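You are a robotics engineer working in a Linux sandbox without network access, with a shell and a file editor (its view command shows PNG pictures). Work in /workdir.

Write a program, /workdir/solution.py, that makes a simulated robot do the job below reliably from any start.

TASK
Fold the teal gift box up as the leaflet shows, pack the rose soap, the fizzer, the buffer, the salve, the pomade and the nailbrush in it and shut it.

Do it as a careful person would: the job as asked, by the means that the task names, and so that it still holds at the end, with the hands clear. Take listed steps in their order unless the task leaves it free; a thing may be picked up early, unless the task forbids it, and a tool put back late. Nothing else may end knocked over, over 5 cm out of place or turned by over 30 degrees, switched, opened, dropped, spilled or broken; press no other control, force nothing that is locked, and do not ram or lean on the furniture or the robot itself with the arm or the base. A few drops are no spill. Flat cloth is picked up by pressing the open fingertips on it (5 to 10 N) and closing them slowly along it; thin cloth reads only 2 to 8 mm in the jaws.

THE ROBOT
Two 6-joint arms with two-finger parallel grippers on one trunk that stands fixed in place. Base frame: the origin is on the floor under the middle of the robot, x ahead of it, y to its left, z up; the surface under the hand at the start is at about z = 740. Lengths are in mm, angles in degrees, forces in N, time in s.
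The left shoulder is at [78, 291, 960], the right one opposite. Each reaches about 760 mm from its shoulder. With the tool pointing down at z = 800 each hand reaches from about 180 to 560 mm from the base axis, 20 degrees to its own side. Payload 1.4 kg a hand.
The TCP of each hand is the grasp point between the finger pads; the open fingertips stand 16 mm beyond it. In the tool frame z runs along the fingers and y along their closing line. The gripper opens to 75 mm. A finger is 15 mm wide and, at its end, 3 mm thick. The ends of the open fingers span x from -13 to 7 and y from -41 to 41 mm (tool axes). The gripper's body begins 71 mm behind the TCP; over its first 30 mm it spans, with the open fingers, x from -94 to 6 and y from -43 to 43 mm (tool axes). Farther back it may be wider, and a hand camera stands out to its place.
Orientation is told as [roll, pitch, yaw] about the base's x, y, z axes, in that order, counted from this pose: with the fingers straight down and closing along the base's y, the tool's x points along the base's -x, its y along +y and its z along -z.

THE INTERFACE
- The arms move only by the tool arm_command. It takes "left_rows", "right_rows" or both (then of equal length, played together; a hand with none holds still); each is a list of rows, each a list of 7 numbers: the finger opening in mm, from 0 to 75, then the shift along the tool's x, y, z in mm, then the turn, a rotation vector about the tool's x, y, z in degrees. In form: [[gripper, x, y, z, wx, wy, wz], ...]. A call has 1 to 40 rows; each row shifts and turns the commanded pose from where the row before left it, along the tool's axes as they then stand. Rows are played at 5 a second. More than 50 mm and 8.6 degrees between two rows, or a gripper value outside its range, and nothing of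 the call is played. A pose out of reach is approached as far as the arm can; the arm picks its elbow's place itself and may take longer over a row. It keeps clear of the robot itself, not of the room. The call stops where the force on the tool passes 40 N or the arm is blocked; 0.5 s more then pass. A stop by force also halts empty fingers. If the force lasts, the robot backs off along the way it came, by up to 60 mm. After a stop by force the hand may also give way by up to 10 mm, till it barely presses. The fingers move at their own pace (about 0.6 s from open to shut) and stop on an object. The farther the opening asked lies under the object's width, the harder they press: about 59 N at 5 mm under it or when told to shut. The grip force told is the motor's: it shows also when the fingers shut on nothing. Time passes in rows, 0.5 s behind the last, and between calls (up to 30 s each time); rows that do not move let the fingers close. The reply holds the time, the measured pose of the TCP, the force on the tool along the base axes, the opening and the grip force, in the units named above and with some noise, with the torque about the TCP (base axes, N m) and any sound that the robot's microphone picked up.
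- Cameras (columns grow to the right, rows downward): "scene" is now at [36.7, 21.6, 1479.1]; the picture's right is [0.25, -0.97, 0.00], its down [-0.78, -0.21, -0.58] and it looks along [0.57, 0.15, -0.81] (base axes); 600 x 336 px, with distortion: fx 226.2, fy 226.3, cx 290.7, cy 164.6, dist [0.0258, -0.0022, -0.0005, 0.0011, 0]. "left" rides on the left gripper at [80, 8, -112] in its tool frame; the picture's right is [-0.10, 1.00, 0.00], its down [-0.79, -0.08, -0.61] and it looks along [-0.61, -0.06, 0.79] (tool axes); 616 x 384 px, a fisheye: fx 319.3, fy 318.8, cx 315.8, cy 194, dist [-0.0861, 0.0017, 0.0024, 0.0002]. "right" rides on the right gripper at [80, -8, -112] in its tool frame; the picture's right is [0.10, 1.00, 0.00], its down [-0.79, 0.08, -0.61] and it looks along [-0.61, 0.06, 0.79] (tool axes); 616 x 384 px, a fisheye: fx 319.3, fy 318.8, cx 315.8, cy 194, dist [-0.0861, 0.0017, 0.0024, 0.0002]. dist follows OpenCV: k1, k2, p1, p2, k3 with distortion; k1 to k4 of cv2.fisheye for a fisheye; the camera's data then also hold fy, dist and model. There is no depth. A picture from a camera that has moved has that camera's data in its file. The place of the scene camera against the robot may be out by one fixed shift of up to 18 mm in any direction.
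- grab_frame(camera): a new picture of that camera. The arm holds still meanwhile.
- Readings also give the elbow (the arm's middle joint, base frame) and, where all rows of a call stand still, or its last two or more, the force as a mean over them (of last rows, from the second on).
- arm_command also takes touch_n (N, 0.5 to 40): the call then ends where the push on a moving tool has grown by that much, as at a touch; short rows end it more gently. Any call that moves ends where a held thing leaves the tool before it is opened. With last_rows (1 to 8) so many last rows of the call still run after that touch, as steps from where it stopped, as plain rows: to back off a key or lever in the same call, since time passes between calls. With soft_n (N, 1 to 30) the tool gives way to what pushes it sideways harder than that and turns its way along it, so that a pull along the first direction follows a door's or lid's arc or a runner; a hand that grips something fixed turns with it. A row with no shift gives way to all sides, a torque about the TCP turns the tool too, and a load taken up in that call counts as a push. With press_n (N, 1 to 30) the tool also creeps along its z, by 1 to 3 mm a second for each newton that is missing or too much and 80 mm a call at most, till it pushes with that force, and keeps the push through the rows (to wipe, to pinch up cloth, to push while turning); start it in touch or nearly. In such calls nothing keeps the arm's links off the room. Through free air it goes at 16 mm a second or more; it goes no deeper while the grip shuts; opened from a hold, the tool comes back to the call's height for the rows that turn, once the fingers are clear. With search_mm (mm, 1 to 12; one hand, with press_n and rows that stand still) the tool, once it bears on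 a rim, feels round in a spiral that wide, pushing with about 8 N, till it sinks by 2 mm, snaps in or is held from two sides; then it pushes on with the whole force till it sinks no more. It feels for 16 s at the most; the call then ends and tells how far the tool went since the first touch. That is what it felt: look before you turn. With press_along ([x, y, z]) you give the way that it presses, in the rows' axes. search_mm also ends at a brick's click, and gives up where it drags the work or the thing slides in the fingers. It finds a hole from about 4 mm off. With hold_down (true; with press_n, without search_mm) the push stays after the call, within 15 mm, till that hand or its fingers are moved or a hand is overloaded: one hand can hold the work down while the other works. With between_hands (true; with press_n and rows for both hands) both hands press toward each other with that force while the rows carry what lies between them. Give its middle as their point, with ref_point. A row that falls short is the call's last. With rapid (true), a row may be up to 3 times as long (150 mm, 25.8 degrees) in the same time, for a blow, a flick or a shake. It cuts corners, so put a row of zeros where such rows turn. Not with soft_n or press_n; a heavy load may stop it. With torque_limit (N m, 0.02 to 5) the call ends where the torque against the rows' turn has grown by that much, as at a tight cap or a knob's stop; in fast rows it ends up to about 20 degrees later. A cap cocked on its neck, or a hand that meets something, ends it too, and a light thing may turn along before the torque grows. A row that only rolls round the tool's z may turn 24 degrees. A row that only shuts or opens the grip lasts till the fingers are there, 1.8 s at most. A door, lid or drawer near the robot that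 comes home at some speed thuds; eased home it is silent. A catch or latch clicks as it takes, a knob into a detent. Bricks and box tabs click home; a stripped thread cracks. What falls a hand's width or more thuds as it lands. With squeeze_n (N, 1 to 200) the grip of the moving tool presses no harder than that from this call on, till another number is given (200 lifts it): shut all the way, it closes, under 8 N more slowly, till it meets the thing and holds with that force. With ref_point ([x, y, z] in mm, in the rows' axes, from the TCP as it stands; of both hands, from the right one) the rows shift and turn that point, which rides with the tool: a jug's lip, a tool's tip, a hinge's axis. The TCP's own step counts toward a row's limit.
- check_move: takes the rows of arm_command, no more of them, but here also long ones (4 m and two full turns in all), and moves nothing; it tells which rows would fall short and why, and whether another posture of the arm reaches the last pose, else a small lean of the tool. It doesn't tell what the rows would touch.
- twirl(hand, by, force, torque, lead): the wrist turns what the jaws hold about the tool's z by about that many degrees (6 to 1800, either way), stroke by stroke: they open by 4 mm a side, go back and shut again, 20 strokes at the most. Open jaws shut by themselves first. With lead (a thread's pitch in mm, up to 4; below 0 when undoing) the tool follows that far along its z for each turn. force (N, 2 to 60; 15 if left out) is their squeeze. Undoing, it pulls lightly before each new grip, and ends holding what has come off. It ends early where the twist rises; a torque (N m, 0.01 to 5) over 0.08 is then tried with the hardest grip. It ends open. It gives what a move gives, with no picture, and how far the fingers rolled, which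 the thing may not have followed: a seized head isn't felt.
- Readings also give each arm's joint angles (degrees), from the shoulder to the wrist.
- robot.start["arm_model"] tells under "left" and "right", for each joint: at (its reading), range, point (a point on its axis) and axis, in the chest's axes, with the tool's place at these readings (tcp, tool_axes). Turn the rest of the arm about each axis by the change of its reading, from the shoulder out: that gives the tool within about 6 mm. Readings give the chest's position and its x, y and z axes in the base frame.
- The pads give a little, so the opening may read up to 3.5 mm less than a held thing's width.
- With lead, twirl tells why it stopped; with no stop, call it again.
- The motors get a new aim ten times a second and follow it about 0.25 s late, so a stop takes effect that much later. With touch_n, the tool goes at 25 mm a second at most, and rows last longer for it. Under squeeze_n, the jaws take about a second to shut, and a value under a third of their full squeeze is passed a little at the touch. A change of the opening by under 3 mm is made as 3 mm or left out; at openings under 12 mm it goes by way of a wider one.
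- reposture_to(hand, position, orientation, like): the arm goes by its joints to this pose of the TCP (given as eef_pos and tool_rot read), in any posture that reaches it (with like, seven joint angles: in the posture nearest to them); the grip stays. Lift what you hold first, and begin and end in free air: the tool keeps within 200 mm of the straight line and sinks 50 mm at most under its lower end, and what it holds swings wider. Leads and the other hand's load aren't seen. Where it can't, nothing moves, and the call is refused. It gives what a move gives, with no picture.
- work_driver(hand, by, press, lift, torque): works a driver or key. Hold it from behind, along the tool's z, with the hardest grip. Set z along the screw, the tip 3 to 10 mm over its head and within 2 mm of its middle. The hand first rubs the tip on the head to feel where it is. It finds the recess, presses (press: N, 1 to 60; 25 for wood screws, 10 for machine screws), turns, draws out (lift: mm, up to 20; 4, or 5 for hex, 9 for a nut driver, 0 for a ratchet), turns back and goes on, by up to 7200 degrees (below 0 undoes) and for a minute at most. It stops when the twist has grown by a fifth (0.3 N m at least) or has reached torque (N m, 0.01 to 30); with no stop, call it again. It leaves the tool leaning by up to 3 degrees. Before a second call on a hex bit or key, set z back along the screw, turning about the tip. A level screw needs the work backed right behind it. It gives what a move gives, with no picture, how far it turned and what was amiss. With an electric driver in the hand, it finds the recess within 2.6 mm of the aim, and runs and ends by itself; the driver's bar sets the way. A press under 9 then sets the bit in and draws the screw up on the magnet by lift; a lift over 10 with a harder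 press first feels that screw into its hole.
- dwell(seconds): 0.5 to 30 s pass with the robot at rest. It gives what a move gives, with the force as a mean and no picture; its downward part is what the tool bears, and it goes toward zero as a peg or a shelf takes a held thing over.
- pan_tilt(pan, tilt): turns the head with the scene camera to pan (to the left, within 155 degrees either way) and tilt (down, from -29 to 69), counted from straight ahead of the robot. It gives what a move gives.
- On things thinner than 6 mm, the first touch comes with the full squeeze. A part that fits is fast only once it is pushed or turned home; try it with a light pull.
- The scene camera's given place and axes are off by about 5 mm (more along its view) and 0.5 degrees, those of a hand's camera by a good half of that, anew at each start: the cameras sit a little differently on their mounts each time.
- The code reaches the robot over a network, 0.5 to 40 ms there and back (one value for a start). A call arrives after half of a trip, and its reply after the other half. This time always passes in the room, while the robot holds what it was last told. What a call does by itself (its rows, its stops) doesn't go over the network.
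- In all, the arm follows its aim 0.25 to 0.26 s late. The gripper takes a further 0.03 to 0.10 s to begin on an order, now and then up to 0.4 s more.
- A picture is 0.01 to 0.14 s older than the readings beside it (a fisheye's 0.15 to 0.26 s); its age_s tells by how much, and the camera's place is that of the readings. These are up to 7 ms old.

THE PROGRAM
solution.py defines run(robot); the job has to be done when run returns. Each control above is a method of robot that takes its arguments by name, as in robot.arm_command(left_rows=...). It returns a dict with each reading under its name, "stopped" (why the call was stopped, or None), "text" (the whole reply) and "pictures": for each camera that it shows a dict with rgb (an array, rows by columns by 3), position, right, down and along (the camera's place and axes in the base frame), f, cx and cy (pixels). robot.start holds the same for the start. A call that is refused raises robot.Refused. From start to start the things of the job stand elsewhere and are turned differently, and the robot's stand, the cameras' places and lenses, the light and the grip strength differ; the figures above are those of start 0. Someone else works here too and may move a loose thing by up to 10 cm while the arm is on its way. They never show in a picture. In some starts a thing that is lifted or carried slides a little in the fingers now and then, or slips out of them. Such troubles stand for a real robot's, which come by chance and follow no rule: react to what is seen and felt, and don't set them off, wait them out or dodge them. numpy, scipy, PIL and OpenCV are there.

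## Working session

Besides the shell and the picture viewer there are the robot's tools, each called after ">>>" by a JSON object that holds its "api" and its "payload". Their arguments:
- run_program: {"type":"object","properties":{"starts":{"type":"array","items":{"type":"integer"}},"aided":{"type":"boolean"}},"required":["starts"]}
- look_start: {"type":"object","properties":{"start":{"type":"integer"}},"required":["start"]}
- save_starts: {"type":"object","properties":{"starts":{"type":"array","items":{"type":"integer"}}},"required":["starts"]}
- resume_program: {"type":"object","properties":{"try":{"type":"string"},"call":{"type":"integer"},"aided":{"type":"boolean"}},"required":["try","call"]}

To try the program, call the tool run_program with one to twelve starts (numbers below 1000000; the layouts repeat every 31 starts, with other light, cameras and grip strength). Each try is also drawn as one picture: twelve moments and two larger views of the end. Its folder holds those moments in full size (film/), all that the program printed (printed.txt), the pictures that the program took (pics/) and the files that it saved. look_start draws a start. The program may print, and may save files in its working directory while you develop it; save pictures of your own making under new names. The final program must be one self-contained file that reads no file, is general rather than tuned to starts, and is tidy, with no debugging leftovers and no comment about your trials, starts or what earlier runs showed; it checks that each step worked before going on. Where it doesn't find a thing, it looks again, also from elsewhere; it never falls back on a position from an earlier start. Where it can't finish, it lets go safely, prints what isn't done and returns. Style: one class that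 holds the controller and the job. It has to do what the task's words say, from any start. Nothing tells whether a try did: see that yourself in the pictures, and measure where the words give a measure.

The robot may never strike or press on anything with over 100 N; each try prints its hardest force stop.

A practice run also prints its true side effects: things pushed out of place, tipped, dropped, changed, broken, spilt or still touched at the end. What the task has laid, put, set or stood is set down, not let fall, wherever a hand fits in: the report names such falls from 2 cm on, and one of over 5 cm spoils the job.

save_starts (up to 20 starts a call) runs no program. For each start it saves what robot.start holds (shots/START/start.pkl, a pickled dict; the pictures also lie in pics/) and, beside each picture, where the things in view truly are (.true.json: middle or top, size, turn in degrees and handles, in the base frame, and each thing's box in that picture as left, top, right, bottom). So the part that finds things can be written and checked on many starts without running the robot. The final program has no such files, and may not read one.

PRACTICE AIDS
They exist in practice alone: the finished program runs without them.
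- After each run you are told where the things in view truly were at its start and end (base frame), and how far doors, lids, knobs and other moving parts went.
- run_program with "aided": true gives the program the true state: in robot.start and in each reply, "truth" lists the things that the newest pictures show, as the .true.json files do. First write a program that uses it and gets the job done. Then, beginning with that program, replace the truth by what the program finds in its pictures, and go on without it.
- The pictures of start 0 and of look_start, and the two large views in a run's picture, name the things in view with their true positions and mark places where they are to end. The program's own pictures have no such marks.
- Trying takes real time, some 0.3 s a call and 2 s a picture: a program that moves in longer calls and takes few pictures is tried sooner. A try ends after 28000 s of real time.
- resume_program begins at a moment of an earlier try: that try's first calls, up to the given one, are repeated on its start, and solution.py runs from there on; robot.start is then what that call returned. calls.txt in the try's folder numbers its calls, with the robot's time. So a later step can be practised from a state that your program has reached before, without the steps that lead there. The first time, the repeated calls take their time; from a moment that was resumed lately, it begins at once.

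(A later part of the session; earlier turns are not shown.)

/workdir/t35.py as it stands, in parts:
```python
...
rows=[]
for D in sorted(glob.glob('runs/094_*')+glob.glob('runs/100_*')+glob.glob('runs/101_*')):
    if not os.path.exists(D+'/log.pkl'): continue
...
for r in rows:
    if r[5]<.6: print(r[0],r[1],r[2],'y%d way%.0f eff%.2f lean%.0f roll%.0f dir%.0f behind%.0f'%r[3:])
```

>>> {"api": "run_program", "payload": {"starts": [343,346,349,350,354,356,359,364,366,368,369,371]}}

```text
start 343: the program ran to its end; ended at 2051 s after 1101 calls; force stops 0; side effects: none; picture: runs/109_start343/film.png
truly, at the start (base frame, mm): teal gift box middle [447.0, -156.0, 741.0], turned 22.0 degrees; rose soap middle [428.0, -426.0, 750.0], turned 95.0 degrees; teal gift box inside top [446.0, -154.0, 743.0], turned 22.0 degrees; fizzer middle [527.0, -429.0, 750.0], turned -99.0 degrees; buffer middle [571.0, 340.0, 750.0], turned 3.0 degrees; salve middle [697.0, -213.0, 749.0], turned -26.0 degrees; pomade middle [540.0, 148.0, 749.0], turned -155.0 degrees; nailbrush middle [330.0, 322.0, 750.0], turned -87.0 degrees; teal gift box left side middle [334.0, -200.0, 741.0], turned to 0.0 degrees (shut 90.0, open 0.0); teal gift box left back ear middle [295.0, -102.0, 741.0], turned to 0.0 degrees (shut 90.0, open 0.0); teal gift box left front ear middle [373.0, -300.0, 741.0], turned to -0.0 degrees (shut 90.0, open 0.0); teal gift box back wall middle [407.0, -57.0, 741.0], turned to -0.0 degrees (shut 90.0, open 0.0); teal gift box front wall middle [486.0, -255.0, 741.0], turned to -0.0 degrees (shut 90.0, open 0.0); teal gift box wall top middle [496.0, -281.0, 741.0], turned to -0.0 degrees (shut 90.0, open 0.0); teal gift box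 inner wall middle [506.0, -306.0, 741.0], turned to -0.0 degrees (shut 90.0, open 0.0); teal gift box left lid wing middle [266.0, -1.0, 741.0], turned to 0.0 degrees (shut 90.0, open 0.0)
truly, at the end (base frame, mm): teal gift box middle [390.0, -79.0, 741.0], turned 0.0 degrees; teal gift box inside top [390.0, -78.0, 743.0], turned 0.0 degrees; buffer middle [444.0, -49.0, 753.0], turned -90.0 degrees; pomade middle [387.0, -48.0, 752.0], turned 145.0 degrees; nailbrush middle [334.0, -53.0, 753.0], turned 90.0 degrees; teal gift box left front ear middle [323.0, -158.0, 766.0], turned to 89.6 degrees (shut 90.0, open 0.0); teal gift box wall top middle [390.0, -158.0, 791.0], turned to 88.4 degrees (shut 90.0, open 0.0); teal gift box front wall middle [390.0, -161.0, 766.0], turned to 89.4 degrees (shut 90.0, open 0.0); teal gift box inner wall middle [390.0, -154.0, 767.0], turned to 90.8 degrees (shut 90.0, open 0.0); teal gift box lid flap middle [390.0, -150.0, 769.0], turned to 86.5 degrees (shut 90.0, open 0.0)
truly, parts that move: teal gift box left side turns from 90 (shut) to 0 (open) degrees: 0 at the start, 0 to 136.3 on the way, 89.2 at the end; teal gift box left back ear turns from 90 (shut) to 0 (open) degrees: 0 at the start, -3.5 to 172 on the way, 89.5 at the end; teal gift box left front ear turns from 90 (shut) to 0 (open) degrees: -0 at the start, -3.5 to 146.6 on the way, 89.6 at the end; teal gift box back wall turns from 90 (shut) to 0 (open) degrees: -0 at the start, -1 to 90.6 on the way, 87.5 at the end; teal gift box front wall turns from 90 (shut) to 0 (open) degrees: -0 at the start, -1 to 93 on the way, 89.4 at the end; teal gift box wall top turns from 90 (shut) to 0 (open) degrees: -0 at the start, -0.8 to 89.9 on the way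, 88.4 at the end; teal gift box inner wall turns from 90 (shut) to 0 (open) degrees: -0 at the start, -0 to 126.2 on the way, 90.8 at the end; teal gift box left lid wing turns from 90 (shut) to 0 (open) degrees: 0 at the start, 0 to 162.5 on the way, 92.1 at the end
DONE 154 inspect: the buffer is not where

start 346: the program ran to its end; ended at 2168 s after 1143 calls; force stops 0; side effects: none; picture: runs/109_start346/film.png
truly, at the start (base frame, mm): teal gift box middle [433.0, -56.0, 741.0], turned -179.0 degrees; rose soap middle [587.0, -453.0, 750.0], turned -76.0 degrees; teal gift box inside top [433.0, -57.0, 743.0], turned -179.0 degrees; fizzer middle [392.0, -531.0, 750.0], turned 71.0 degrees; buffer middle [429.0, 189.0, 750.0], turned -11.0 degrees; salve middle [323.0, -353.0, 749.0], turned -65.0 degrees; pomade middle [256.0, 18.0, 749.0], turned 12.0 degrees; nailbrush middle [502.0, 289.0, 750.0], turned -123.0 degrees; teal gift box right lid wing middle [327.0, -268.0, 741.0], turned to 0.0 degrees (shut 90.0, open 0.0); teal gift box right back ear middle [315.0, -164.0, 741.0], turned to 0.0 degrees (shut 90.0, open 0.0); teal gift box lid middle [437.0, -263.0, 741.0], turned to 0.0 degrees (shut 90.0, open 0.0); teal gift box back wall middle [436.0, -162.0, 741.0], turned to -0.0 degrees (shut 90.0, open 0.0); teal gift box lid flap middle [439.0, -359.0, 741.0], turned to 0.0 degrees (shut 90.0, open 0.0); teal gift box right side middle [312.0, -58.0, 741.0], turned to 0.0 degrees (shut 90.0, open 0.0); teal gift box left lid wing middle [548.0, -264.0, 741.0], turned to 0.0 degrees (shut 90.0, open 0.0); teal gift box left back ear middle [556.0, -159.0, 741.0], turned to 0.0 degrees (shut 90.0, open 0.0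)
truly, at the end (base frame, mm): teal gift box middle [390.0, 82.0, 741.0], turned -180.0 degrees; teal gift box inside top [390.0, 80.0, 743.0], turned -180.0 degrees; teal gift box right front ear middle [322.0, 160.0, 766.0], turned to 89.6 degrees (shut 90.0, open 0.0); teal gift box wall top middle [390.0, 160.0, 791.0], turned to 87.9 degrees (shut 90.0, open 0.0); teal gift box front wall middle [390.0, 164.0, 766.0], turned to 89.4 degrees (shut 90.0, open 0.0); teal gift box inner wall middle [390.0, 156.0, 767.0], turned to 91.2 degrees (shut 90.0, open 0.0); teal gift box lid flap middle [390.0, 152.0, 766.0], turned to 85.6 degrees (shut 90.0, open 0.0)
truly, parts that move: teal gift box right lid wing turns from 90 (shut) to 0 (open) degrees: 0 at the start, 0 to 164.3 on the way, 88.2 at the end; teal gift box right back ear turns from 90 (shut) to 0 (open) degrees: 0 at the start, -0.1 to 172 on the way, 89.5 at the end; teal gift box lid turns from 90 (shut) to 0 (open) degrees: 0 at the start, -0.6 to 94.1 on the way, 94.1 at the end; teal gift box back wall turns from 90 (shut) to 0 (open) degrees: -0 at the start, -0.9 to 90.6 on the way, 87.5 at the end; teal gift box lid flap turns from 90 (shut) to 0 (open) degrees: 0 at the start, 0 to 105.9 on the way, 85.6 at the end; teal gift box right side turns from 90 (shut) to 0 (open) degrees: 0 at the start, 0 to 128.3 on the way, 89.2 at the end; teal gift box left lid wing turns from 90 (shut) to 0 (open) degrees: 0 at the start, 0 to 163.8 on the way, 88.8 at the end; teal gift box left back ear turns from 90 (shut) to 0 (open) degrees: 0 at the start, -6.5 to 172 on the way, 89.5 at the end
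DONE

start 349: the program ran to its end; ended at 3337 s after 1479 calls; force stops 0; side effects: none; picture: runs/109_start349/film.png
truly, at the start (base frame, mm): teal gift box middle [361.0, -159.0, 741.0], turned 12.0 degrees; rose soap middle [417.0, -534.0, 750.0], turned -49.0 degrees; teal gift box inside top [360.0, -157.0, 743.0], turned 12.0 degrees; fizzer middle [477.0, -420.0, 750.0], turned 103.0 degrees; buffer middle [576.0, 133.0, 750.0], turned 14.0 degrees; salve middle [292.0, -421.0, 749.0], turned -53.0 degrees; pomade middle [491.0, 120.0, 749.0], turned 1.0 degrees; nailbrush middle [370.0, 280.0, 750.0], turned -53.0 degrees; teal gift box lid flap middle [300.0, 139.0, 741.0], turned to 0.0 degrees (shut 90.0, open 0.0); teal gift box left front ear middle [264.0, -288.0, 741.0], turned to -0.0 degrees (shut 90.0, open 0.0); teal gift box inner wall middle [393.0, -317.0, 741.0], turned to -0.0 degrees (shut 90.0, open 0.0); teal gift box wall top middle [388.0, -290.0, 741.0], turned to -0.0 degrees (shut 90.0, open 0.0); teal gift box right lid wing middle [427.0, 70.0, 741.0], turned to 0.0 degrees (shut 90.0, open 0.0); teal gift box lid middle [319.0, 44.0, 741.0], turned to -0.0 degrees (shut 90.0, open 0.0); teal gift box front wall middle [382.0, -263.0, 741.0], turned to -0.0 degrees (shut 90.0, open 0.0); teal gift box left side middle [242.0, -183.0, 741.0], turned to 0.0 degrees (shut 90.0, open 0.0)
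truly, at the end (base frame, mm): teal gift box middle [414.0, -2.0, 742.0], turned 5.0 degrees; rose soap middle [417.0, -534.0, 750.0], turned -49.0 degrees; teal gift box inside top [414.0, -1.0, 743.0], turned 5.0 degrees; fizzer middle [477.0, -420.0, 750.0], turned 103.0 degrees; buffer middle [510.0, 389.0, 750.0], turned -1.0 degrees; salve middle [397.0, -388.0, 749.0], turned -23.0 degrees; pomade middle [436.0, 362.0, 749.0], turned 30.0 degrees; nailbrush middle [520.0, 312.0, 750.0], turned -1.0 degrees; teal gift box lid flap middle [390.0, 301.0, 742.0], turned to 0.2 degrees (shut 90.0, open 0.0); teal gift box left lid wing middle [287.0, 198.0, 742.0], turned to 0.1 degrees (shut 90.0, open 0.0); teal gift box lid middle [397.0, 204.0, 741.0], turned to 0.0 degrees (shut 90.0, open 0.0)
truly, parts that move: teal gift box lid flap turns from 90 (shut) to 0 (open) degrees: 0 at the start, 0 to 0.2 on the way, 0.2 at the end; teal gift box left front ear turns from 90 (shut) to 0 (open) degrees: -0 at the start, -12 to 0.4 on the way, 0.3 at the end; teal gift box inner wall turns from 90 (shut) to 0 (open) degrees: -0 at the start, -0 to -0 on the way, -0 at the end; teal gift box wall top turns from 90 (shut) to 0 (open) degrees: -0 at the start, -0 to -0 on the way, -0 at the end; teal gift box right lid wing turns from 90 (shut) to 0 (open) degrees: 0 at the start, 0 to 0.1 on the way, 0.1 at the end; teal gift box lid turns from 90 (shut) to 0 (open) degrees: -0 at the start, -0 to -0 on the way, 0 at the end; teal gift box front wall turns from 90 (shut) to 0 (open) degrees: -0 at the start, -0 to 0.1 on the way, 0 at the end; teal gift box left side turns from 90 (shut) to 0 (open) degrees: 0 at the start, 0 to 140.3 on the way, 76.3 at the end
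FAILED in ears 1479 AssertionError('gave up') 391 slide_blank: the blank does not slide; 600 slide_blank: the blank does not slide; 710 slide_blank: the blank does not slide; 820 slide_blank: the blank does not slide; 929 slide_blank: the blank does not slide; 1038 slide_blank: the blank does not slide; 1147 slide_blank: the blank does not slide; 1256 slide_blank: the blank does not slide

start 350: the program ran to its end; ended at 2333 s after 1251 calls; force stops 0; side effects: none; picture: runs/109_start350/film.png
truly, at the start (base frame, mm): teal gift box middle [508.0, -153.0, 741.0], turned -10.0 degrees; rose soap middle [376.0, -388.0, 750.0], turned -158.0 degrees; teal gift box inside top [509.0, -151.0, 743.0], turned -10.0 degrees; fizzer middle [592.0, -390.0, 750.0], turned -36.0 degrees; buffer middle [524.0, 260.0, 750.0], turned -82.0 degrees; salve middle [492.0, -395.0, 749.0], turned 113.0 degrees; pomade middle [770.0, 147.0, 749.0], turned 130.0 degrees; nailbrush middle [405.0, 222.0, 750.0], turned 69.0 degrees; teal gift box left back ear middle [408.0, -28.0, 741.0], turned to 0.0 degrees (shut 90.0, open 0.0); teal gift box left lid wing middle [436.0, 74.0, 741.0], turned to 0.0 degrees (shut 90.0, open 0.0); teal gift box left side middle [389.0, -132.0, 741.0], turned to 0.0 degrees (shut 90.0, open 0.0); teal gift box back wall middle [527.0, -48.0, 741.0], turned to -0.0 degrees (shut 90.0, open 0.0); teal gift box lid middle [544.0, 52.0, 741.0], turned to 0.0 degrees (shut 90.0, open 0.0); teal gift box left front ear middle [371.0, -237.0, 741.0], turned to -0.0 degrees (shut 90.0, open 0.0); teal gift box lid flap middle [561.0, 147.0, 741.0], turned to 0.0 degrees (shut 90.0, open 0.0); teal gift box inner wall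 middle [480.0, -312.0, 741.0], turned to 0.0 degrees (shut 90.0, open 0.0)
truly, at the end (base frame, mm): teal gift box middle [432.0, -80.0, 741.0], turned -1.0 degrees; teal gift box inside top [432.0, -78.0, 743.0], turned -1.0 degrees; buffer middle [486.0, -57.0, 753.0], turned -91.0 degrees; pomade middle [429.0, -44.0, 752.0], turned 41.0 degrees; nailbrush middle [378.0, -57.0, 753.0], turned -91.0 degrees; teal gift box left front ear middle [363.0, -157.0, 766.0], turned to 89.6 degrees (shut 90.0, open 0.0); teal gift box wall top middle [431.0, -158.0, 791.0], turned to 89.0 degrees (shut 90.0, open 0.0)
truly, parts that move: teal gift box left back ear turns from 90 (shut) to 0 (open) degrees: 0 at the start, -4.4 to 172 on the way, 89.5 at the end; teal gift box left lid wing turns from 90 (shut) to 0 (open) degrees: 0 at the start, 0 to 160.3 on the way, 88.5 at the end; teal gift box left side turns from 90 (shut) to 0 (open) degrees: 0 at the start, 0 to 136.7 on the way, 89.3 at the end; teal gift box back wall turns from 90 (shut) to 0 (open) degrees: -0 at the start, -0.7 to 90.6 on the way, 87.5 at the end; teal gift box lid turns from 90 (shut) to 0 (open) degrees: 0 at the start, -0.5 to 94.1 on the way, 94.1 at the end; teal gift box left front ear turns from 90 (shut) to 0 (open) degrees: -0 at the start, -4.4 to 144.5 on the way, 89.6 at the end; teal gift box lid flap turns from 90 (shut) to 0 (open) degrees: 0 at the start, 0 to 102.6 on the way, 85.6 at the end; teal gift box inner wall turns from 90 (shut) to 0 (open) degrees: 0 at the start, 0 to 126.3 on the way, 90.2 at the end
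DONE 1057 check_hold: the fizzer is not held; 1118 check_hold: the rose soap is not hel

start 354: the program ran to its end; ended at 2159 s after 1103 calls; force stops 0; side effects: none; picture: runs/109_start354/film.png
truly, at the start (base frame, mm): teal gift box middle [403.0, -71.0, 741.0], turned -1.0 degrees; rose soap middle [397.0, -323.0, 750.0], turned -7.0 degrees; teal gift box inside top [403.0, -70.0, 743.0], turned -1.0 degrees; fizzer middle [476.0, -370.0, 750.0], turned 78.0 degrees; buffer middle [215.0, 158.0, 750.0], turned 158.0 degrees; salve middle [366.0, -457.0, 749.0], turned 74.0 degrees; pomade middle [260.0, 259.0, 749.0], turned 91.0 degrees; nailbrush middle [687.0, 195.0, 750.0], turned 118.0 degrees; teal gift box left lid wing middle [295.0, 140.0, 741.0], turned to 0.0 degrees (shut 90.0, open 0.0); teal gift box left front ear middle [280.0, -177.0, 741.0], turned to -0.0 degrees (shut 90.0, open 0.0); teal gift box left back ear middle [283.0, 36.0, 741.0], turned to 0.0 degrees (shut 90.0, open 0.0); teal gift box lid middle [406.0, 136.0, 741.0], turned to 0.0 degrees (shut 90.0, open 0.0); teal gift box inner wall middle [401.0, -233.0, 741.0], turned to -0.0 degrees (shut 90.0, open 0.0); teal gift box wall top middle [401.0, -206.0, 741.0], turned to -0.0 degrees (shut 90.0, open 0.0); teal gift box back wall middle [404.0, 35.0, 741.0], turned to -0.0 degrees (shut 90.0, open 0.0); teal gift box front wall middle [402.0, -178.0, 741.0], turned to -0.0 degrees (shut 90.0, open 0.0)
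truly, at the end (base frame, mm): teal gift box middle [393.0, -68.0, 741.0], turned 0.0 degrees; buffer middle [447.0, -43.0, 753.0], turned -90.0 degrees; pomade middle [390.0, -37.0, 752.0], turned -29.0 degrees; nailbrush middle [335.0, -41.0, 753.0], turned 91.0 degrees; teal gift box left front ear middle [326.0, -147.0, 766.0], turned to 89.6 degrees (shut 90.0, open 0.0); teal gift box wall top middle [394.0, -147.0, 791.0], turned to 88.3 degrees (shut 90.0, open 0.0)
truly, parts that move: teal gift box left lid wing turns from 90 (shut) to 0 (open) degrees: 0 at the start, 0 to 162.8 on the way, 91.5 at the end; teal gift box left front ear turns from 90 (shut) to 0 (open) degrees: -0 at the start, -0.2 to 146.5 on the way, 89.6 at the end; teal gift box left back ear turns from 90 (shut) to 0 (open) degrees: 0 at the start, -0.2 to 172 on the way, 89.5 at the end; teal gift box lid turns from 90 (shut) to 0 (open) degrees: 0 at the start, -0.6 to 94.4 on the way, 94.4 at the end; teal gift box inner wall turns from 90 (shut) to 0 (open) degrees: -0 at the start, -0 to 124.6 on the way, 90.9 at the end; teal gift box wall top turns from 90 (shut) to 0 (open) degrees: -0 at the start, -0.5 to 89.8 on the way, 88.3 at the end; teal gift box back wall turns from 90 (shut) to 0 (open) degrees: -0 at the start, -1 to 90.6 on the way, 87.6 at the end; teal gift box front wall turns from 90 (shut) to 0 (open) degrees: -0 at the start, -0.5 to 94 on the way, 89.4 at the end
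DONE

start 356: the program ran to its end; ended at 2243 s after 1193 calls; force stops 0; side effects: none; picture: runs/109_start356/film.png
truly, at the start (base frame, mm): teal gift box middle [507.0, -108.0, 741.0], turned 21.0 degrees; rose soap middle [477.0, -370.0, 750.0], turned 162.0 degrees; teal gift box inside top [506.0, -107.0, 743.0], turned 21.0 degrees; fizzer middle [460.0, -513.0, 750.0], turned -59.0 degrees; buffer middle [668.0, 202.0, 750.0], turned -6.0 degrees; salve middle [373.0, -285.0, 749.0], turned 79.0 degrees; pomade middle [461.0, 280.0, 749.0], turned -40.0 degrees; nailbrush middle [603.0, 295.0, 750.0], turned -92.0 degrees; teal gift box left side middle [394.0, -151.0, 741.0], turned to 0.0 degrees (shut 90.0, open 0.0); teal gift box left front ear middle [432.0, -252.0, 741.0], turned to -0.0 degrees (shut 90.0, open 0.0); teal gift box left back ear middle [357.0, -52.0, 741.0], turned to 0.0 degrees (shut 90.0, open 0.0); teal gift box front wall middle [544.0, -208.0, 741.0], turned to -0.0 degrees (shut 90.0, open 0.0); teal gift box wall top middle [554.0, -234.0, 741.0], turned to -0.0 degrees (shut 90.0, open 0.0); teal gift box inner wall middle [564.0, -260.0, 741.0], turned to -0.0 degrees (shut 90.0, open 0.0); teal gift box back wall middle [470.0, -9.0, 741.0], turned to -0.0 degrees (shut 90.0, open 0.0); teal gift box left lid wing middle [329.0, 50.0, 741.0], turned to 0.0 degrees (shut 90.0, open 0.0)
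truly, at the end (base frame, mm): teal gift box middle [433.0, -68.0, 741.0], turned 1.0 degrees; teal gift box inside top [433.0, -66.0, 743.0], turned 1.0 degrees; buffer middle [486.0, -41.0, 753.0], turned -90.0 degrees; pomade middle [432.0, -36.0, 752.0], turned -132.0 degrees; nailbrush middle [374.0, -40.0, 753.0], turned -90.0 degrees; teal gift box left front ear middle [366.0, -147.0, 766.0], turned to 89.6 degrees (shut 90.0, open 0.0); teal gift box wall top middle [434.0, -146.0, 791.0], turned to 88.0 degrees (shut 90.0, open 0.0)
truly, parts that move: teal gift box left side turns from 90 (shut) to 0 (open) degrees: 0 at the start, 0 to 138.4 on the way, 89.2 at the end; teal gift box left front ear turns from 90 (shut) to 0 (open) degrees: -0 at the start, -7.9 to 144.1 on the way, 89.6 at the end; teal gift box left back ear turns from 90 (shut) to 0 (open) degrees: 0 at the start, -7.9 to 172 on the way, 89.6 at the end; teal gift box front wall turns from 90 (shut) to 0 (open) degrees: -0 at the start, -0.6 to 92.6 on the way, 89.4 at the end; teal gift box wall top turns from 90 (shut) to 0 (open) degrees: -0 at the start, -0.5 to 89.6 on the way, 88 at the end; teal gift box inner wall turns from 90 (shut) to 0 (open) degrees: -0 at the start, -0 to 125.9 on the way, 91.1 at the end; teal gift box back wall turns from 90 (shut) to 0 (open) degrees: -0 at the start, -0.5 to 90.6 on the way, 87.6 at the end; teal gift box left lid wing turns from 90 (shut) to 0 (open) degrees: 0 at the start, 0 to 162.1 on the way, 91.8 at the end
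DONE

start 359: the program ran to its end; ended at 2326 s after 1217 calls; force stops 0; side effects: none; picture: runs/109_start359/film.png
truly, at the start (base frame, mm): teal gift box middle [476.0, -173.0, 741.0], turned 17.0 degrees; rose soap middle [574.0, -479.0, 750.0], turned -62.0 degrees; teal gift box inside top [475.0, -171.0, 743.0], turned 17.0 degrees; fizzer middle [415.0, -474.0, 750.0], turned -132.0 degrees; buffer middle [448.0, 196.0, 750.0], turned -174.0 degrees; salve middle [621.0, -406.0, 749.0], turned 91.0 degrees; pomade middle [629.0, 244.0, 749.0], turned -170.0 degrees; nailbrush middle [646.0, 65.0, 750.0], turned 131.0 degrees; teal gift box lid flap middle [389.0, 118.0, 741.0], turned to 0.0 degrees (shut 90.0, open 0.0); teal gift box left front ear middle [390.0, -310.0, 741.0], turned to -0.0 degrees (shut 90.0, open 0.0); teal gift box left side middle [359.0, -207.0, 741.0], turned to 0.0 degrees (shut 90.0, open 0.0); teal gift box inner wall middle [522.0, -328.0, 741.0], turned to -0.0 degrees (shut 90.0, open 0.0); teal gift box lid middle [417.0, 26.0, 741.0], turned to -0.0 degrees (shut 90.0, open 0.0); teal gift box wall top middle [514.0, -302.0, 741.0], turned to -0.0 degrees (shut 90.0, open 0.0); teal gift box left lid wing middle [309.0, -3.0, 741.0], turned to 0.0 degrees (shut 90.0, open 0.0)
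truly, at the end (base frame, mm): teal gift box middle [433.0, -82.0, 741.0], turned -1.0 degrees; teal gift box inside top [433.0, -80.0, 743.0], turned -1.0 degrees; buffer middle [494.0, -58.0, 753.0], turned 89.0 degrees; salve middle [376.0, -114.0, 752.0], turned 121.0 degrees; pomade middle [433.0, -53.0, 752.0], turned 99.0 degrees; nailbrush middle [376.0, -54.0, 753.0], turned 89.0 degrees; teal gift box left front ear middle [365.0, -160.0, 766.0], turned to 89.6 degrees (shut 90.0, open 0.0); teal gift box wall top middle [432.0, -161.0, 791.0], turned to 88.2 degrees (shut 90.0, open 0.0)
truly, parts that move: teal gift box lid flap turns from 90 (shut) to 0 (open) degrees: 0 at the start, 0 to 108.3 on the way, 86.3 at the end; teal gift box left front ear turns from 90 (shut) to 0 (open) degrees: -0 at the start, -3.3 to 146.4 on the way, 89.6 at the end; teal gift box left side turns from 90 (shut) to 0 (open) degrees: 0 at the start, 0 to 136.1 on the way, 89.2 at the end; teal gift box inner wall turns from 90 (shut) to 0 (open) degrees: -0 at the start, -0 to 125.1 on the way, 90.9 at the end; teal gift box lid turns from 90 (shut) to 0 (open) degrees: -0 at the start, -0.5 to 93.4 on the way, 93.4 at the end; teal gift box wall top turns from 90 (shut) to 0 (open) degrees: -0 at the start, -0.4 to 89.7 on the way, 88.2 at the end; teal gift box left lid wing turns from 90 (shut) to 0 (open) degrees: 0 at the start, 0 to 161.6 on the way, 92.4 at the end; teal gift box front wall turns from 90 (shut) to 0 (open) degrees: -0 at the start, -1.6 to 93.4 on the way, 89.4 at the end
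DONE

start 364: the program ran to its end; ended at 2115 s after 1101 calls; force stops 1, the hardest at 40 N; side effects: none; picture: runs/109_start364/film.png
truly, at the start (base frame, mm): teal gift box middle [322.0, -19.0, 741.0], turned -17.0 degrees; rose soap middle [451.0, -259.0, 750.0], turned -160.0 degrees; teal gift box inside top [322.0, -17.0, 743.0], turned -17.0 degrees; fizzer middle [342.0, -286.0, 750.0], turned 41.0 degrees; buffer middle [554.0, 273.0, 750.0], turned 144.0 degrees; salve middle [539.0, -29.0, 749.0], turned -43.0 degrees; pomade middle [429.0, 356.0, 749.0], turned -35.0 degrees; nailbrush middle [518.0, 419.0, 750.0], turned -116.0 degrees; teal gift box lid middle [383.0, 179.0, 741.0], turned to 0.0 degrees (shut 90.0, open 0.0); teal gift box front wall middle [291.0, -120.0, 741.0], turned to -0.0 degrees (shut 90.0, open 0.0); teal gift box wall top middle [283.0, -147.0, 741.0], turned to -0.0 degrees (shut 90.0, open 0.0); teal gift box inner wall middle [274.0, -173.0, 741.0], turned to 0.0 degrees (shut 90.0, open 0.0); teal gift box left lid wing middle [278.0, 215.0, 741.0], turned to 0.0 degrees (shut 90.0, open 0.0); teal gift box back wall middle [353.0, 83.0, 741.0], turned to -0.0 degrees (shut 90.0, open 0.0); teal gift box right front ear middle [406.0, -157.0, 741.0], turned to -0.0 degrees (shut 90.0, open 0.0); teal gift box lid flap middle [411.0, 272.0, 741.0], turned to 0.0 degrees (shut 90.0, open 0.0)
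truly, at the end (base frame, mm): teal gift box middle [390.0, -78.0, 741.0], turned 0.0 degrees; teal gift box inside top [390.0, -76.0, 743.0], turned 0.0 degrees; fizzer middle [441.0, -116.0, 753.0], turned 90.0 degrees; buffer middle [444.0, -53.0, 753.0], turned 89.0 degrees; pomade middle [388.0, -48.0, 752.0], turned -125.0 degrees; nailbrush middle [333.0, -51.0, 753.0], turned 90.0 degrees; teal gift box left front ear middle [322.0, -156.0, 766.0], turned to 89.6 degrees (shut 90.0, open 0.0); teal gift box wall top middle [390.0, -156.0, 791.0], turned to 89.0 degrees (shut 90.0, open 0.0); teal gift box front wall middle [390.0, -159.0, 766.0], turned to 89.4 degrees (shut 90.0, open 0.0); teal gift box inner wall middle [390.0, -152.0, 767.0], turned to 90.2 degrees (shut 90.0, open 0.0)
truly, parts that move: teal gift box lid turns from 90 (shut) to 0 (open) degrees: 0 at the start, -0.5 to 94.7 on the way, 94.7 at the end; teal gift box front wall turns from 90 (shut) to 0 (open) degrees: -0 at the start, -0.6 to 93.9 on the way, 89.4 at the end; teal gift box wall top turns from 90 (shut) to 0 (open) degrees: -0 at the start, -0.5 to 90.4 on the way, 89 at the end; teal gift box inner wall turns from 90 (shut) to 0 (open) degrees: 0 at the start, 0 to 124.9 on the way, 90.2 at the end; teal gift box left lid wing turns from 90 (shut) to 0 (open) degrees: 0 at the start, 0 to 163.2 on the way, 89 at the end; teal gift box back wall turns from 90 (shut) to 0 (open) degrees: -0 at the start, -0.3 to 90.6 on the way, 87.6 at the end; teal gift box right front ear turns from 90 (shut) to 0 (open) degrees: -0 at the start, -13.3 to 147.1 on the way, 89.6 at the end; teal gift box lid flap turns from 90 (shut) to 0 (open) degrees: 0 at the start, 0 to 101.9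 on the way, 85 at the end
DONE 228 heed: force at 40 N (the readi

start 366: the program ran to its end; ended at 2412 s after 1276 calls; force stops 0; side effects: none; picture: runs/109_start366/film.png
truly, at the start (base frame, mm): teal gift box middle [446.0, 75.0, 741.0], turned 25.0 degrees; rose soap middle [371.0, -243.0, 750.0], turned 20.0 degrees; teal gift box inside top [445.0, 77.0, 743.0], turned 25.0 degrees; fizzer middle [424.0, -398.0, 750.0], turned 136.0 degrees; buffer middle [530.0, 355.0, 750.0], turned -126.0 degrees; salve middle [489.0, -169.0, 749.0], turned 91.0 degrees; pomade middle [577.0, 507.0, 749.0], turned -163.0 degrees; nailbrush middle [753.0, 376.0, 750.0], turned 85.0 degrees; teal gift box lid flap middle [316.0, 350.0, 741.0], turned to 0.0 degrees (shut 90.0, open 0.0); teal gift box right lid wing middle [456.0, 313.0, 741.0], turned to 0.0 degrees (shut 90.0, open 0.0); teal gift box lid middle [357.0, 263.0, 741.0], turned to -0.0 degrees (shut 90.0, open 0.0); teal gift box left lid wing middle [256.0, 218.0, 741.0], turned to 0.0 degrees (shut 90.0, open 0.0); teal gift box left front ear middle [383.0, -74.0, 741.0], turned to -0.0 degrees (shut 90.0, open 0.0)
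truly, at the end (base frame, mm): teal gift box middle [392.0, -81.0, 741.0], turned 0.0 degrees; teal gift box inside top [392.0, -80.0, 743.0], turned 0.0 degrees; buffer middle [443.0, -54.0, 753.0], turned 90.0 degrees; pomade middle [390.0, -51.0, 752.0], turned 78.0 degrees; nailbrush middle [334.0, -53.0, 753.0], turned -91.0 degrees; teal gift box left front ear middle [325.0, -159.0, 766.0], turned to 89.6 degrees (shut 90.0, open 0.0); teal gift box wall top middle [392.0, -160.0, 791.0], turned to 88.3 degrees (shut 90.0, open 0.0); teal gift box front wall middle [392.0, -163.0, 766.0], turned to 89.4 degrees (shut 90.0, open 0.0); teal gift box inner wall middle [392.0, -156.0, 767.0], turned to 90.9 degrees (shut 90.0, open 0.0)
truly, parts that move: teal gift box lid flap turns from 90 (shut) to 0 (open) degrees: 0 at the start, 0 to 104.7 on the way, 84.8 at the end; teal gift box right lid wing turns from 90 (shut) to 0 (open) degrees: 0 at the start, 0 to 162.9 on the way, 88.5 at the end; teal gift box lid turns from 90 (shut) to 0 (open) degrees: -0 at the start, -0.5 to 94.9 on the way, 94.9 at the end; teal gift box left lid wing turns from 90 (shut) to 0 (open) degrees: 0 at the start, 0 to 160.8 on the way, 91.6 at the end; teal gift box left front ear turns from 90 (shut) to 0 (open) degrees: -0 at the start, -8.6 to 144.5 on the way, 89.6 at the end; teal gift box back wall turns from 90 (shut) to 0 (open) degrees: -0 at the start, -0.4 to 90.6 on the way, 87.6 at the end; teal gift box left back ear turns from 90 (shut) to 0 (open) degrees: 0 at the start, -8.6 to 172 on the way, 89.5 at the end; teal gift box left side turns from 90 (shut) to 0 (open) degrees: 0 at the start, 0 to 141 on the way, 89.3 at the end
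DONE

start 368: the program ran to its end; ended at 2190 s after 1156 calls; force stops 0; side effects: none; picture: runs/109_start368/film.png
truly, at the start (base frame, mm): teal gift box middle [443.0, -57.0, 741.0], turned -4.0 degrees; rose soap middle [521.0, -359.0, 750.0], turned 127.0 degrees; teal gift box inside top [443.0, -56.0, 743.0], turned -4.0 degrees; fizzer middle [363.0, -293.0, 750.0], turned 160.0 degrees; buffer middle [272.0, 157.0, 750.0], turned -61.0 degrees; salve middle [506.0, -479.0, 749.0], turned -135.0 degrees; pomade middle [700.0, 76.0, 749.0], turned -127.0 degrees; nailbrush middle [420.0, 318.0, 750.0], turned -139.0 degrees; teal gift box left back ear middle [330.0, 57.0, 741.0], turned to 0.0 degrees (shut 90.0, open 0.0); teal gift box left front ear middle [315.0, -156.0, 741.0], turned to -0.0 degrees (shut 90.0, open 0.0); teal gift box left lid wing middle [347.0, 160.0, 741.0], turned to 0.0 degrees (shut 90.0, open 0.0); teal gift box inner wall middle [432.0, -218.0, 741.0], turned to -0.0 degrees (shut 90.0, open 0.0); teal gift box wall top middle [434.0, -191.0, 741.0], turned to -0.0 degrees (shut 90.0, open 0.0); teal gift box front wall middle [436.0, -163.0, 741.0], turned to -0.0 degrees (shut 90.0, open 0.0); teal gift box left side middle [322.0, -49.0, 741.0], turned to 0.0 degrees (shut 90.0, open 0.0); teal gift box back wall middle [450.0, 49.0, 741.0], turned to -0.0 degrees (shut 90.0, open 0.0)
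truly, at the end (base frame, mm): teal gift box middle [384.0, -75.0, 741.0], turned 0.0 degrees; teal gift box inside top [384.0, -74.0, 743.0], turned 0.0 degrees; buffer middle [435.0, -44.0, 753.0], turned 90.0 degrees; pomade middle [381.0, -42.0, 752.0], turned 171.0 degrees; nailbrush middle [327.0, -50.0, 753.0], turned 90.0 degrees; teal gift box left front ear middle [317.0, -154.0, 766.0], turned to 89.6 degrees (shut 90.0, open 0.0); teal gift box wall top middle [385.0, -154.0, 791.0], turned to 86.9 degrees (shut 90.0, open 0.0); teal gift box front wall middle [385.0, -157.0, 766.0], turned to 89.4 degrees (shut 90.0, open 0.0); teal gift box inner wall middle [385.0, -150.0, 767.0], turned to 92.3 degrees (shut 90.0, open 0.0)
truly, parts that move: teal gift box left back ear turns from 90 (shut) to 0 (open) degrees: 0 at the start, -1.4 to 172 on the way, 89.6 at the end; teal gift box left front ear turns from 90 (shut) to 0 (open) degrees: -0 at the start, -1.4 to 144.9 on the way, 89.6 at the end; teal gift box left lid wing turns from 90 (shut) to 0 (open) degrees: 0 at the start, 0 to 161.2 on the way, 91.4 at the end; teal gift box inner wall turns from 90 (shut) to 0 (open) degrees: -0 at the start, -0 to 126.7 on the way, 92.3 at the end; teal gift box wall top turns from 90 (shut) to 0 (open) degrees: -0 at the start, -0.5 to 88.4 on the way, 86.9 at the end; teal gift box front wall turns from 90 (shut) to 0 (open) degrees: -0 at the start, -0.2 to 92.5 on the way, 89.4 at the end; teal gift box left side turns from 90 (shut) to 0 (open) degrees: 0 at the start, 0 to 134.6 on the way, 89.2 at the end; teal gift box back wall turns from 90 (shut) to 0 (open) degrees: -0 at the start, -0.7 to 90.6 on the way, 87.6 at the end
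DONE 121 inspect: the nailbrush is not whe

start 369: the program ran to its end; ended at 2298 s after 1199 calls; force stops 0; side effects: none; picture: runs/109_start369/film.png
truly, at the start (base frame, mm): teal gift box middle [505.0, -15.0, 741.0], turned -159.0 degrees; rose soap middle [609.0, -392.0, 750.0], turned -147.0 degrees; teal gift box inside top [505.0, -16.0, 743.0], turned -159.0 degrees; fizzer middle [469.0, -455.0, 750.0], turned -122.0 degrees; buffer middle [633.0, 307.0, 750.0], turned 84.0 degrees; salve middle [478.0, -344.0, 749.0], turned -129.0 degrees; pomade middle [449.0, 242.0, 749.0], turned -97.0 degrees; nailbrush middle [456.0, 390.0, 750.0], turned -78.0 degrees; teal gift box right lid wing middle [478.0, -251.0, 741.0], turned to 0.0 degrees (shut 90.0, open 0.0); teal gift box inner wall middle [446.0, 136.0, 741.0], turned to 0.0 degrees (shut 90.0, open 0.0)
truly, at the end (base frame, mm): teal gift box middle [424.0, 68.0, 741.0], turned -180.0 degrees; teal gift box inside top [424.0, 67.0, 743.0], turned -180.0 degrees; teal gift box right front ear middle [356.0, 147.0, 766.0], turned to 89.6 degrees (shut 90.0, open 0.0); teal gift box wall top middle [423.0, 147.0, 791.0], turned to 88.5 degrees (shut 90.0, open 0.0)
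truly, parts that move: teal gift box right lid wing turns from 90 (shut) to 0 (open) degrees: 0 at the start, 0 to 160.8 on the way, 91 at the end; teal gift box inner wall turns from 90 (shut) to 0 (open) degrees: 0 at the start, 0 to 125.2 on the way, 90.7 at the end; teal gift box front wall turns from 90 (shut) to 0 (open) degrees: -0 at the start, -0.8 to 93.3 on the way, 89.4 at the end; teal gift box wall top turns from 90 (shut) to 0 (open) degrees: -0 at the start, -0.6 to 89.9 on the way, 88.5 at the end; teal gift box right front ear turns from 90 (shut) to 0 (open) degrees: -0 at the start, -3.9 to 146.8 on the way, 89.6 at the end; teal gift box right side turns from 90 (shut) to 0 (open) degrees: 0 at the start, 0 to 136.5 on the way, 89.3 at the end; teal gift box left front ear turns from 90 (shut) to 0 (open) degrees: -0 at the start, -11.4 to 146.4 on the way, 89.6 at the end; teal gift box left side turns from 90 (shut) to 0 (open) degrees: 0 at the start, 0 to 140 on the way, 89.3 at the end
DONE

start 371: the program ran to its end; ended at 2269 s after 1197 calls; force stops 1, the hardest at 40 N; side effects: none; picture: runs/109_start371/film.png
truly, at the start (base frame, mm): teal gift box middle [328.0, -76.0, 741.0], turned 29.0 degrees; rose soap middle [327.0, -360.0, 750.0], turned 6.0 degrees; teal gift box inside top [327.0, -74.0, 743.0], turned 29.0 degrees; fizzer middle [580.0, -359.0, 750.0], turned -53.0 degrees; buffer middle [447.0, 211.0, 750.0], turned 110.0 degrees; salve middle [231.0, -329.0, 749.0], turned -160.0 degrees; pomade middle [405.0, 289.0, 749.0], turned 28.0 degrees; nailbrush middle [440.0, 395.0, 750.0], turned 18.0 degrees; teal gift box front wall middle [380.0, -168.0, 741.0], turned to -0.0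 degrees (shut 90.0, open 0.0); teal gift box wall top middle [394.0, -193.0, 741.0], turned to -0.0 degrees (shut 90.0, open 0.0); teal gift box right back ear middle [382.0, 76.0, 741.0], turned to 0.0 degrees (shut 90.0, open 0.0); teal gift box inner wall middle [407.0, -217.0, 741.0], turned to -0.0 degrees (shut 90.0, open 0.0); teal gift box back wall middle [276.0, 17.0, 741.0], turned to -0.0 degrees (shut 90.0, open 0.0); teal gift box left front ear middle [275.0, -229.0, 741.0], turned to -0.0 degrees (shut 90.0, open 0.0); teal gift box right lid wing middle [322.0, 162.0, 741.0], turned to 0.0 degrees (shut 90.0, open 0.0); teal gift box lid middle [227.0, 105.0, 741.0], turned to 0.0 degrees (shut 90.0, open 0.0)
truly, at the end (base frame, mm): teal gift box middle [387.0, -89.0, 741.0], turned -1.0 degrees; teal gift box inside top [387.0, -87.0, 743.0], turned -1.0 degrees; buffer middle [440.0, -63.0, 753.0], turned 89.0 degrees; pomade middle [385.0, -55.0, 752.0], turned -64.0 degrees; nailbrush middle [329.0, -67.0, 753.0], turned -91.0 degrees; teal gift box wall top middle [386.0, -167.0, 791.0], turned to 84.4 degrees (shut 90.0, open 0.0); teal gift box left front ear middle [318.0, -166.0, 766.0], turned to 89.6 degrees (shut 90.0, open 0.0); teal gift box front wall middle [386.0, -171.0, 766.0], turned to 89.4 degrees (shut 90.0, open 0.0); teal gift box inner wall middle [386.0, -163.0, 767.0], turned to 94.7 degrees (shut 90.0, open 0.0); teal gift box lid flap middle [386.0, -159.0, 772.0], turned to 87.5 degrees (shut 90.0, open 0.0)
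truly, parts that move: teal gift box front wall turns from 90 (shut) to 0 (open) degrees: -0 at the start, -0.7 to 92.2 on the way, 89.4 at the end; teal gift box wall top turns from 90 (shut) to 0 (open) degrees: -0 at the start, -0.5 to 84.7 on the way, 84.4 at the end; teal gift box right back ear turns from 90 (shut) to 0 (open) degrees: 0 at the start, -7.9 to 172 on the way, 89.5 at the end; teal gift box inner wall turns from 90 (shut) to 0 (open) degrees: -0 at the start, -0 to 127.1 on the way, 94.7 at the end; teal gift box back wall turns from 90 (shut) to 0 (open) degrees: -0 at the start, -1.5 to 90.6 on the way, 87.4 at the end; teal gift box left front ear turns from 90 (shut) to 0 (open) degrees: -0 at the start, -6.8 to 145.8 on the way, 89.6 at the end; teal gift box right lid wing turns from 90 (shut) to 0 (open) degrees: 0 at the start, 0 to 165.4 on the way, 89.6 at the end; teal gift box lid turns from 90 (shut) to 0 (open) degrees: 0 at the start, -0.5 to 92.1 on the way, 92.1 at the end
DONE 427 heed: force at 40 N (the readi; 1011 inspect: the nailbrush is not whe
```

```bash
cd /workdir; grep -oE "F[0-9]+,-?[0-9]+/-?[0-9]+(@[0-9]+q[0-9.]+)?|MISHAP [0-9]+|== [a-z_]+|cal True [0-9]+ [0-9.]+|edge[0-9]+" runs/109_start349/trace.txt | head -62 | tr '\n' ' '; echo; sed -e "s#glob.glob('runs/094_\*')+glob.glob('runs/100_\*')+glob.glob('runs/101_\*')#glob.glob('runs/109_*')#" -e 's/r\[5\]<.6:/r[5]<.6 or "349" in r[0] and r[1]<720:/' t35.py > t35b.py; python3 t35b.py | head -50
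```

```text
== calibrate F372,-153/12 cal True 12 3.3 F372,-153/12 cal True 12 1.2 F372,-153/12 == clear_table edge235 edge235 edge235 edge235 edge235 == far_wall F372,-153/12 F378,-36/3 == near_wall F376,-28/0 F427,-44/0 F397,-37/1 F430,-43/-0 F371,-33/4 F454,-42/2 MISHAP 391 F369,-37/6 F369,-37/6 F429,-39/3 F406,-40/0 == ears F409,-37/0 F364,-0/2@518q0.84 F385,-15/-1@535q0.83 F362,-1/4@552q0.84 F402,-21/-1@569q0.82 F341,5/6 MISHAP 600 F411,-19/1@608q0.82 F411,-19/1@611q0.83 F360,-5/3 F388,-13/-0@645q0.82 F355,-3/3 F410,-17/0@679q0.82 F332,-0/8 MISHAP 710 F417,-13/4@718q0.81 F417,-13/4@721q0.81 F359,-9/3 F388,-11/0@755q0.83 F360,-10/1 F406,-8/1@789q0.82 F335,-10/6 MISHAP 820 F418,-6/4@828q0.81 F418,-6/4@831q0.81 F360,-13/2 F390,-6/1@865q0.84 F357,-17/-0 F406,1/1@899q0.82 F335,-23/4 MISHAP 929 F415,2/4@937q0.82 F415,2/4@940q0.82 F361,-14/2 
237 [67.2 75.1 81.2 86.  91.  94.3]
109_start349 214 r y-25 way140 eff0.83 lean-0 roll0 dir90 behind137
109_start349 214 l y190 way159 eff0.78 lean-0 roll-0 dir67 behind137
109_start349 302 r y-25 way64 eff0.83 lean-0 roll1 dir-18 behind141
109_start349 302 l y190 way59 eff0.92 lean-0 roll-0 dir-16 behind141
109_start349 319 r y-25 way36 eff0.87 lean-0 roll0 dir167 behind192
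109_start349 319 l y190 way41 eff0.82 lean-0 roll-0 dir167 behind192
109_start349 336 r y-25 way36 eff0.94 lean-0 roll1 dir-12 behind161
109_start349 336 l y190 way42 eff0.94 lean-1 roll-0 dir-6 behind161
109_start349 353 r y-25 way61 eff0.96 lean-0 roll0 dir171 behind195
109_start349 353 l y190 way83 eff0.89 lean-0 roll-0 dir172 behind195
109_start349 370 r y-25 way93 eff0.89 lean-0 roll1 dir-7 behind136
109_start349 370 l y190 way102 eff0.90 lean-1 roll-0 dir-5 behind136
109_start349 387 r y-25 way90 eff0.93 lean3 roll1 dir178 behind219
109_start349 387 l y190 way109 eff0.89 lean-0 roll-0 dir175 behind219
109_start349 411 r y-25 way69 eff0.85 lean-0 roll1 dir-3 behind134
109_start349 411 l y190 way88 eff0.79 lean-1 roll-0 dir-1 behind134
109_start349 428 r y-25 way34 eff0.70 lean-0 roll1 dir-178 behind194
109_start349 510 r y-25 way67 eff0.86 lean-0 roll1 dir138 behind174
109_start349 510 l y190 way74 eff0.85 lean-1 roll-0 dir143 behind174
109_start349 527 r y-25 way33 eff0.74 lean-0 roll1 dir-39 behind129
109_start349 527 l y190 way43 eff0.84 lean-1 roll-0 dir-22 behind129
109_start349 544 r y-25 way28 eff0.92 lean-0 roll1 dir145 behind150
109_start349 544 l y190 way53 eff0.75 lean-1 roll-0 dir160 behind150
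109_start349 561 r y-25 way48 eff0.90 lean-0 roll1 dir-30 behind126
109_start349 561 l y190 way66 eff0.89 lean-1 roll0 dir-16 behind126
109_start349 578 r y-25 way69 eff0.92 lean-0 roll1 dir155 behind166
109_start349 578 l y190 way102 eff0.84 lean-1 roll-0 dir162 behind166
109_start349 596 r y-25 way78 eff0.93 lean-0 roll1 dir-20 behind106
109_start349 596 l y190 way99 eff0.91 lean-1 roll-0 dir-12 behind106
109_start349 620 r y-25 way58 eff0.89 lean-0 roll1 dir164 behind176
109_start349 620 l y190 way68 eff0.88 lean-1 roll-0 dir166 behind176
109_start349 637 r y-25 way36 eff0.81 lean-0 roll1 dir-19 behind123
109_start349 637 l y190 way48 eff0.86 lean-1 roll-0 dir-9 behind123
109_start349 654 r y-25 way34 eff0.94 lean-0 roll1 dir159 behind152
109_start349 654 l y190 way50 eff0.89 lean-1 roll-0 dir168 behind152
109_start349 671 r y-25 way61 eff0.92 lean-0 roll1 dir-16 behind120
109_start349 671 l y190 way72 eff0.95 lean-1 roll-0 dir-9 behind120
109_start349 688 r y-25 way81 eff0.95 lean-0 roll1 dir168 behind175
109_start349 688 l y190 way119 eff0.86 lean-1 roll-0 dir170 behind175
109_start349 706 r y-25 way94 eff0.90 lean-0 roll1 dir-9 behind97
109_start349 706 l y190 way113 eff0.88 lean-1 roll-0 dir-6 behind97
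109_start356 338 l y190 way30 eff0.53 lean0 roll0 dir-179 behind118
109_start369 239 r y190 way26 eff0.49 lean-0 roll0 dir160 behind41
109_start371 236 r y-25 way31 eff0.51 lean-0 roll0 dir-162 behind177
```

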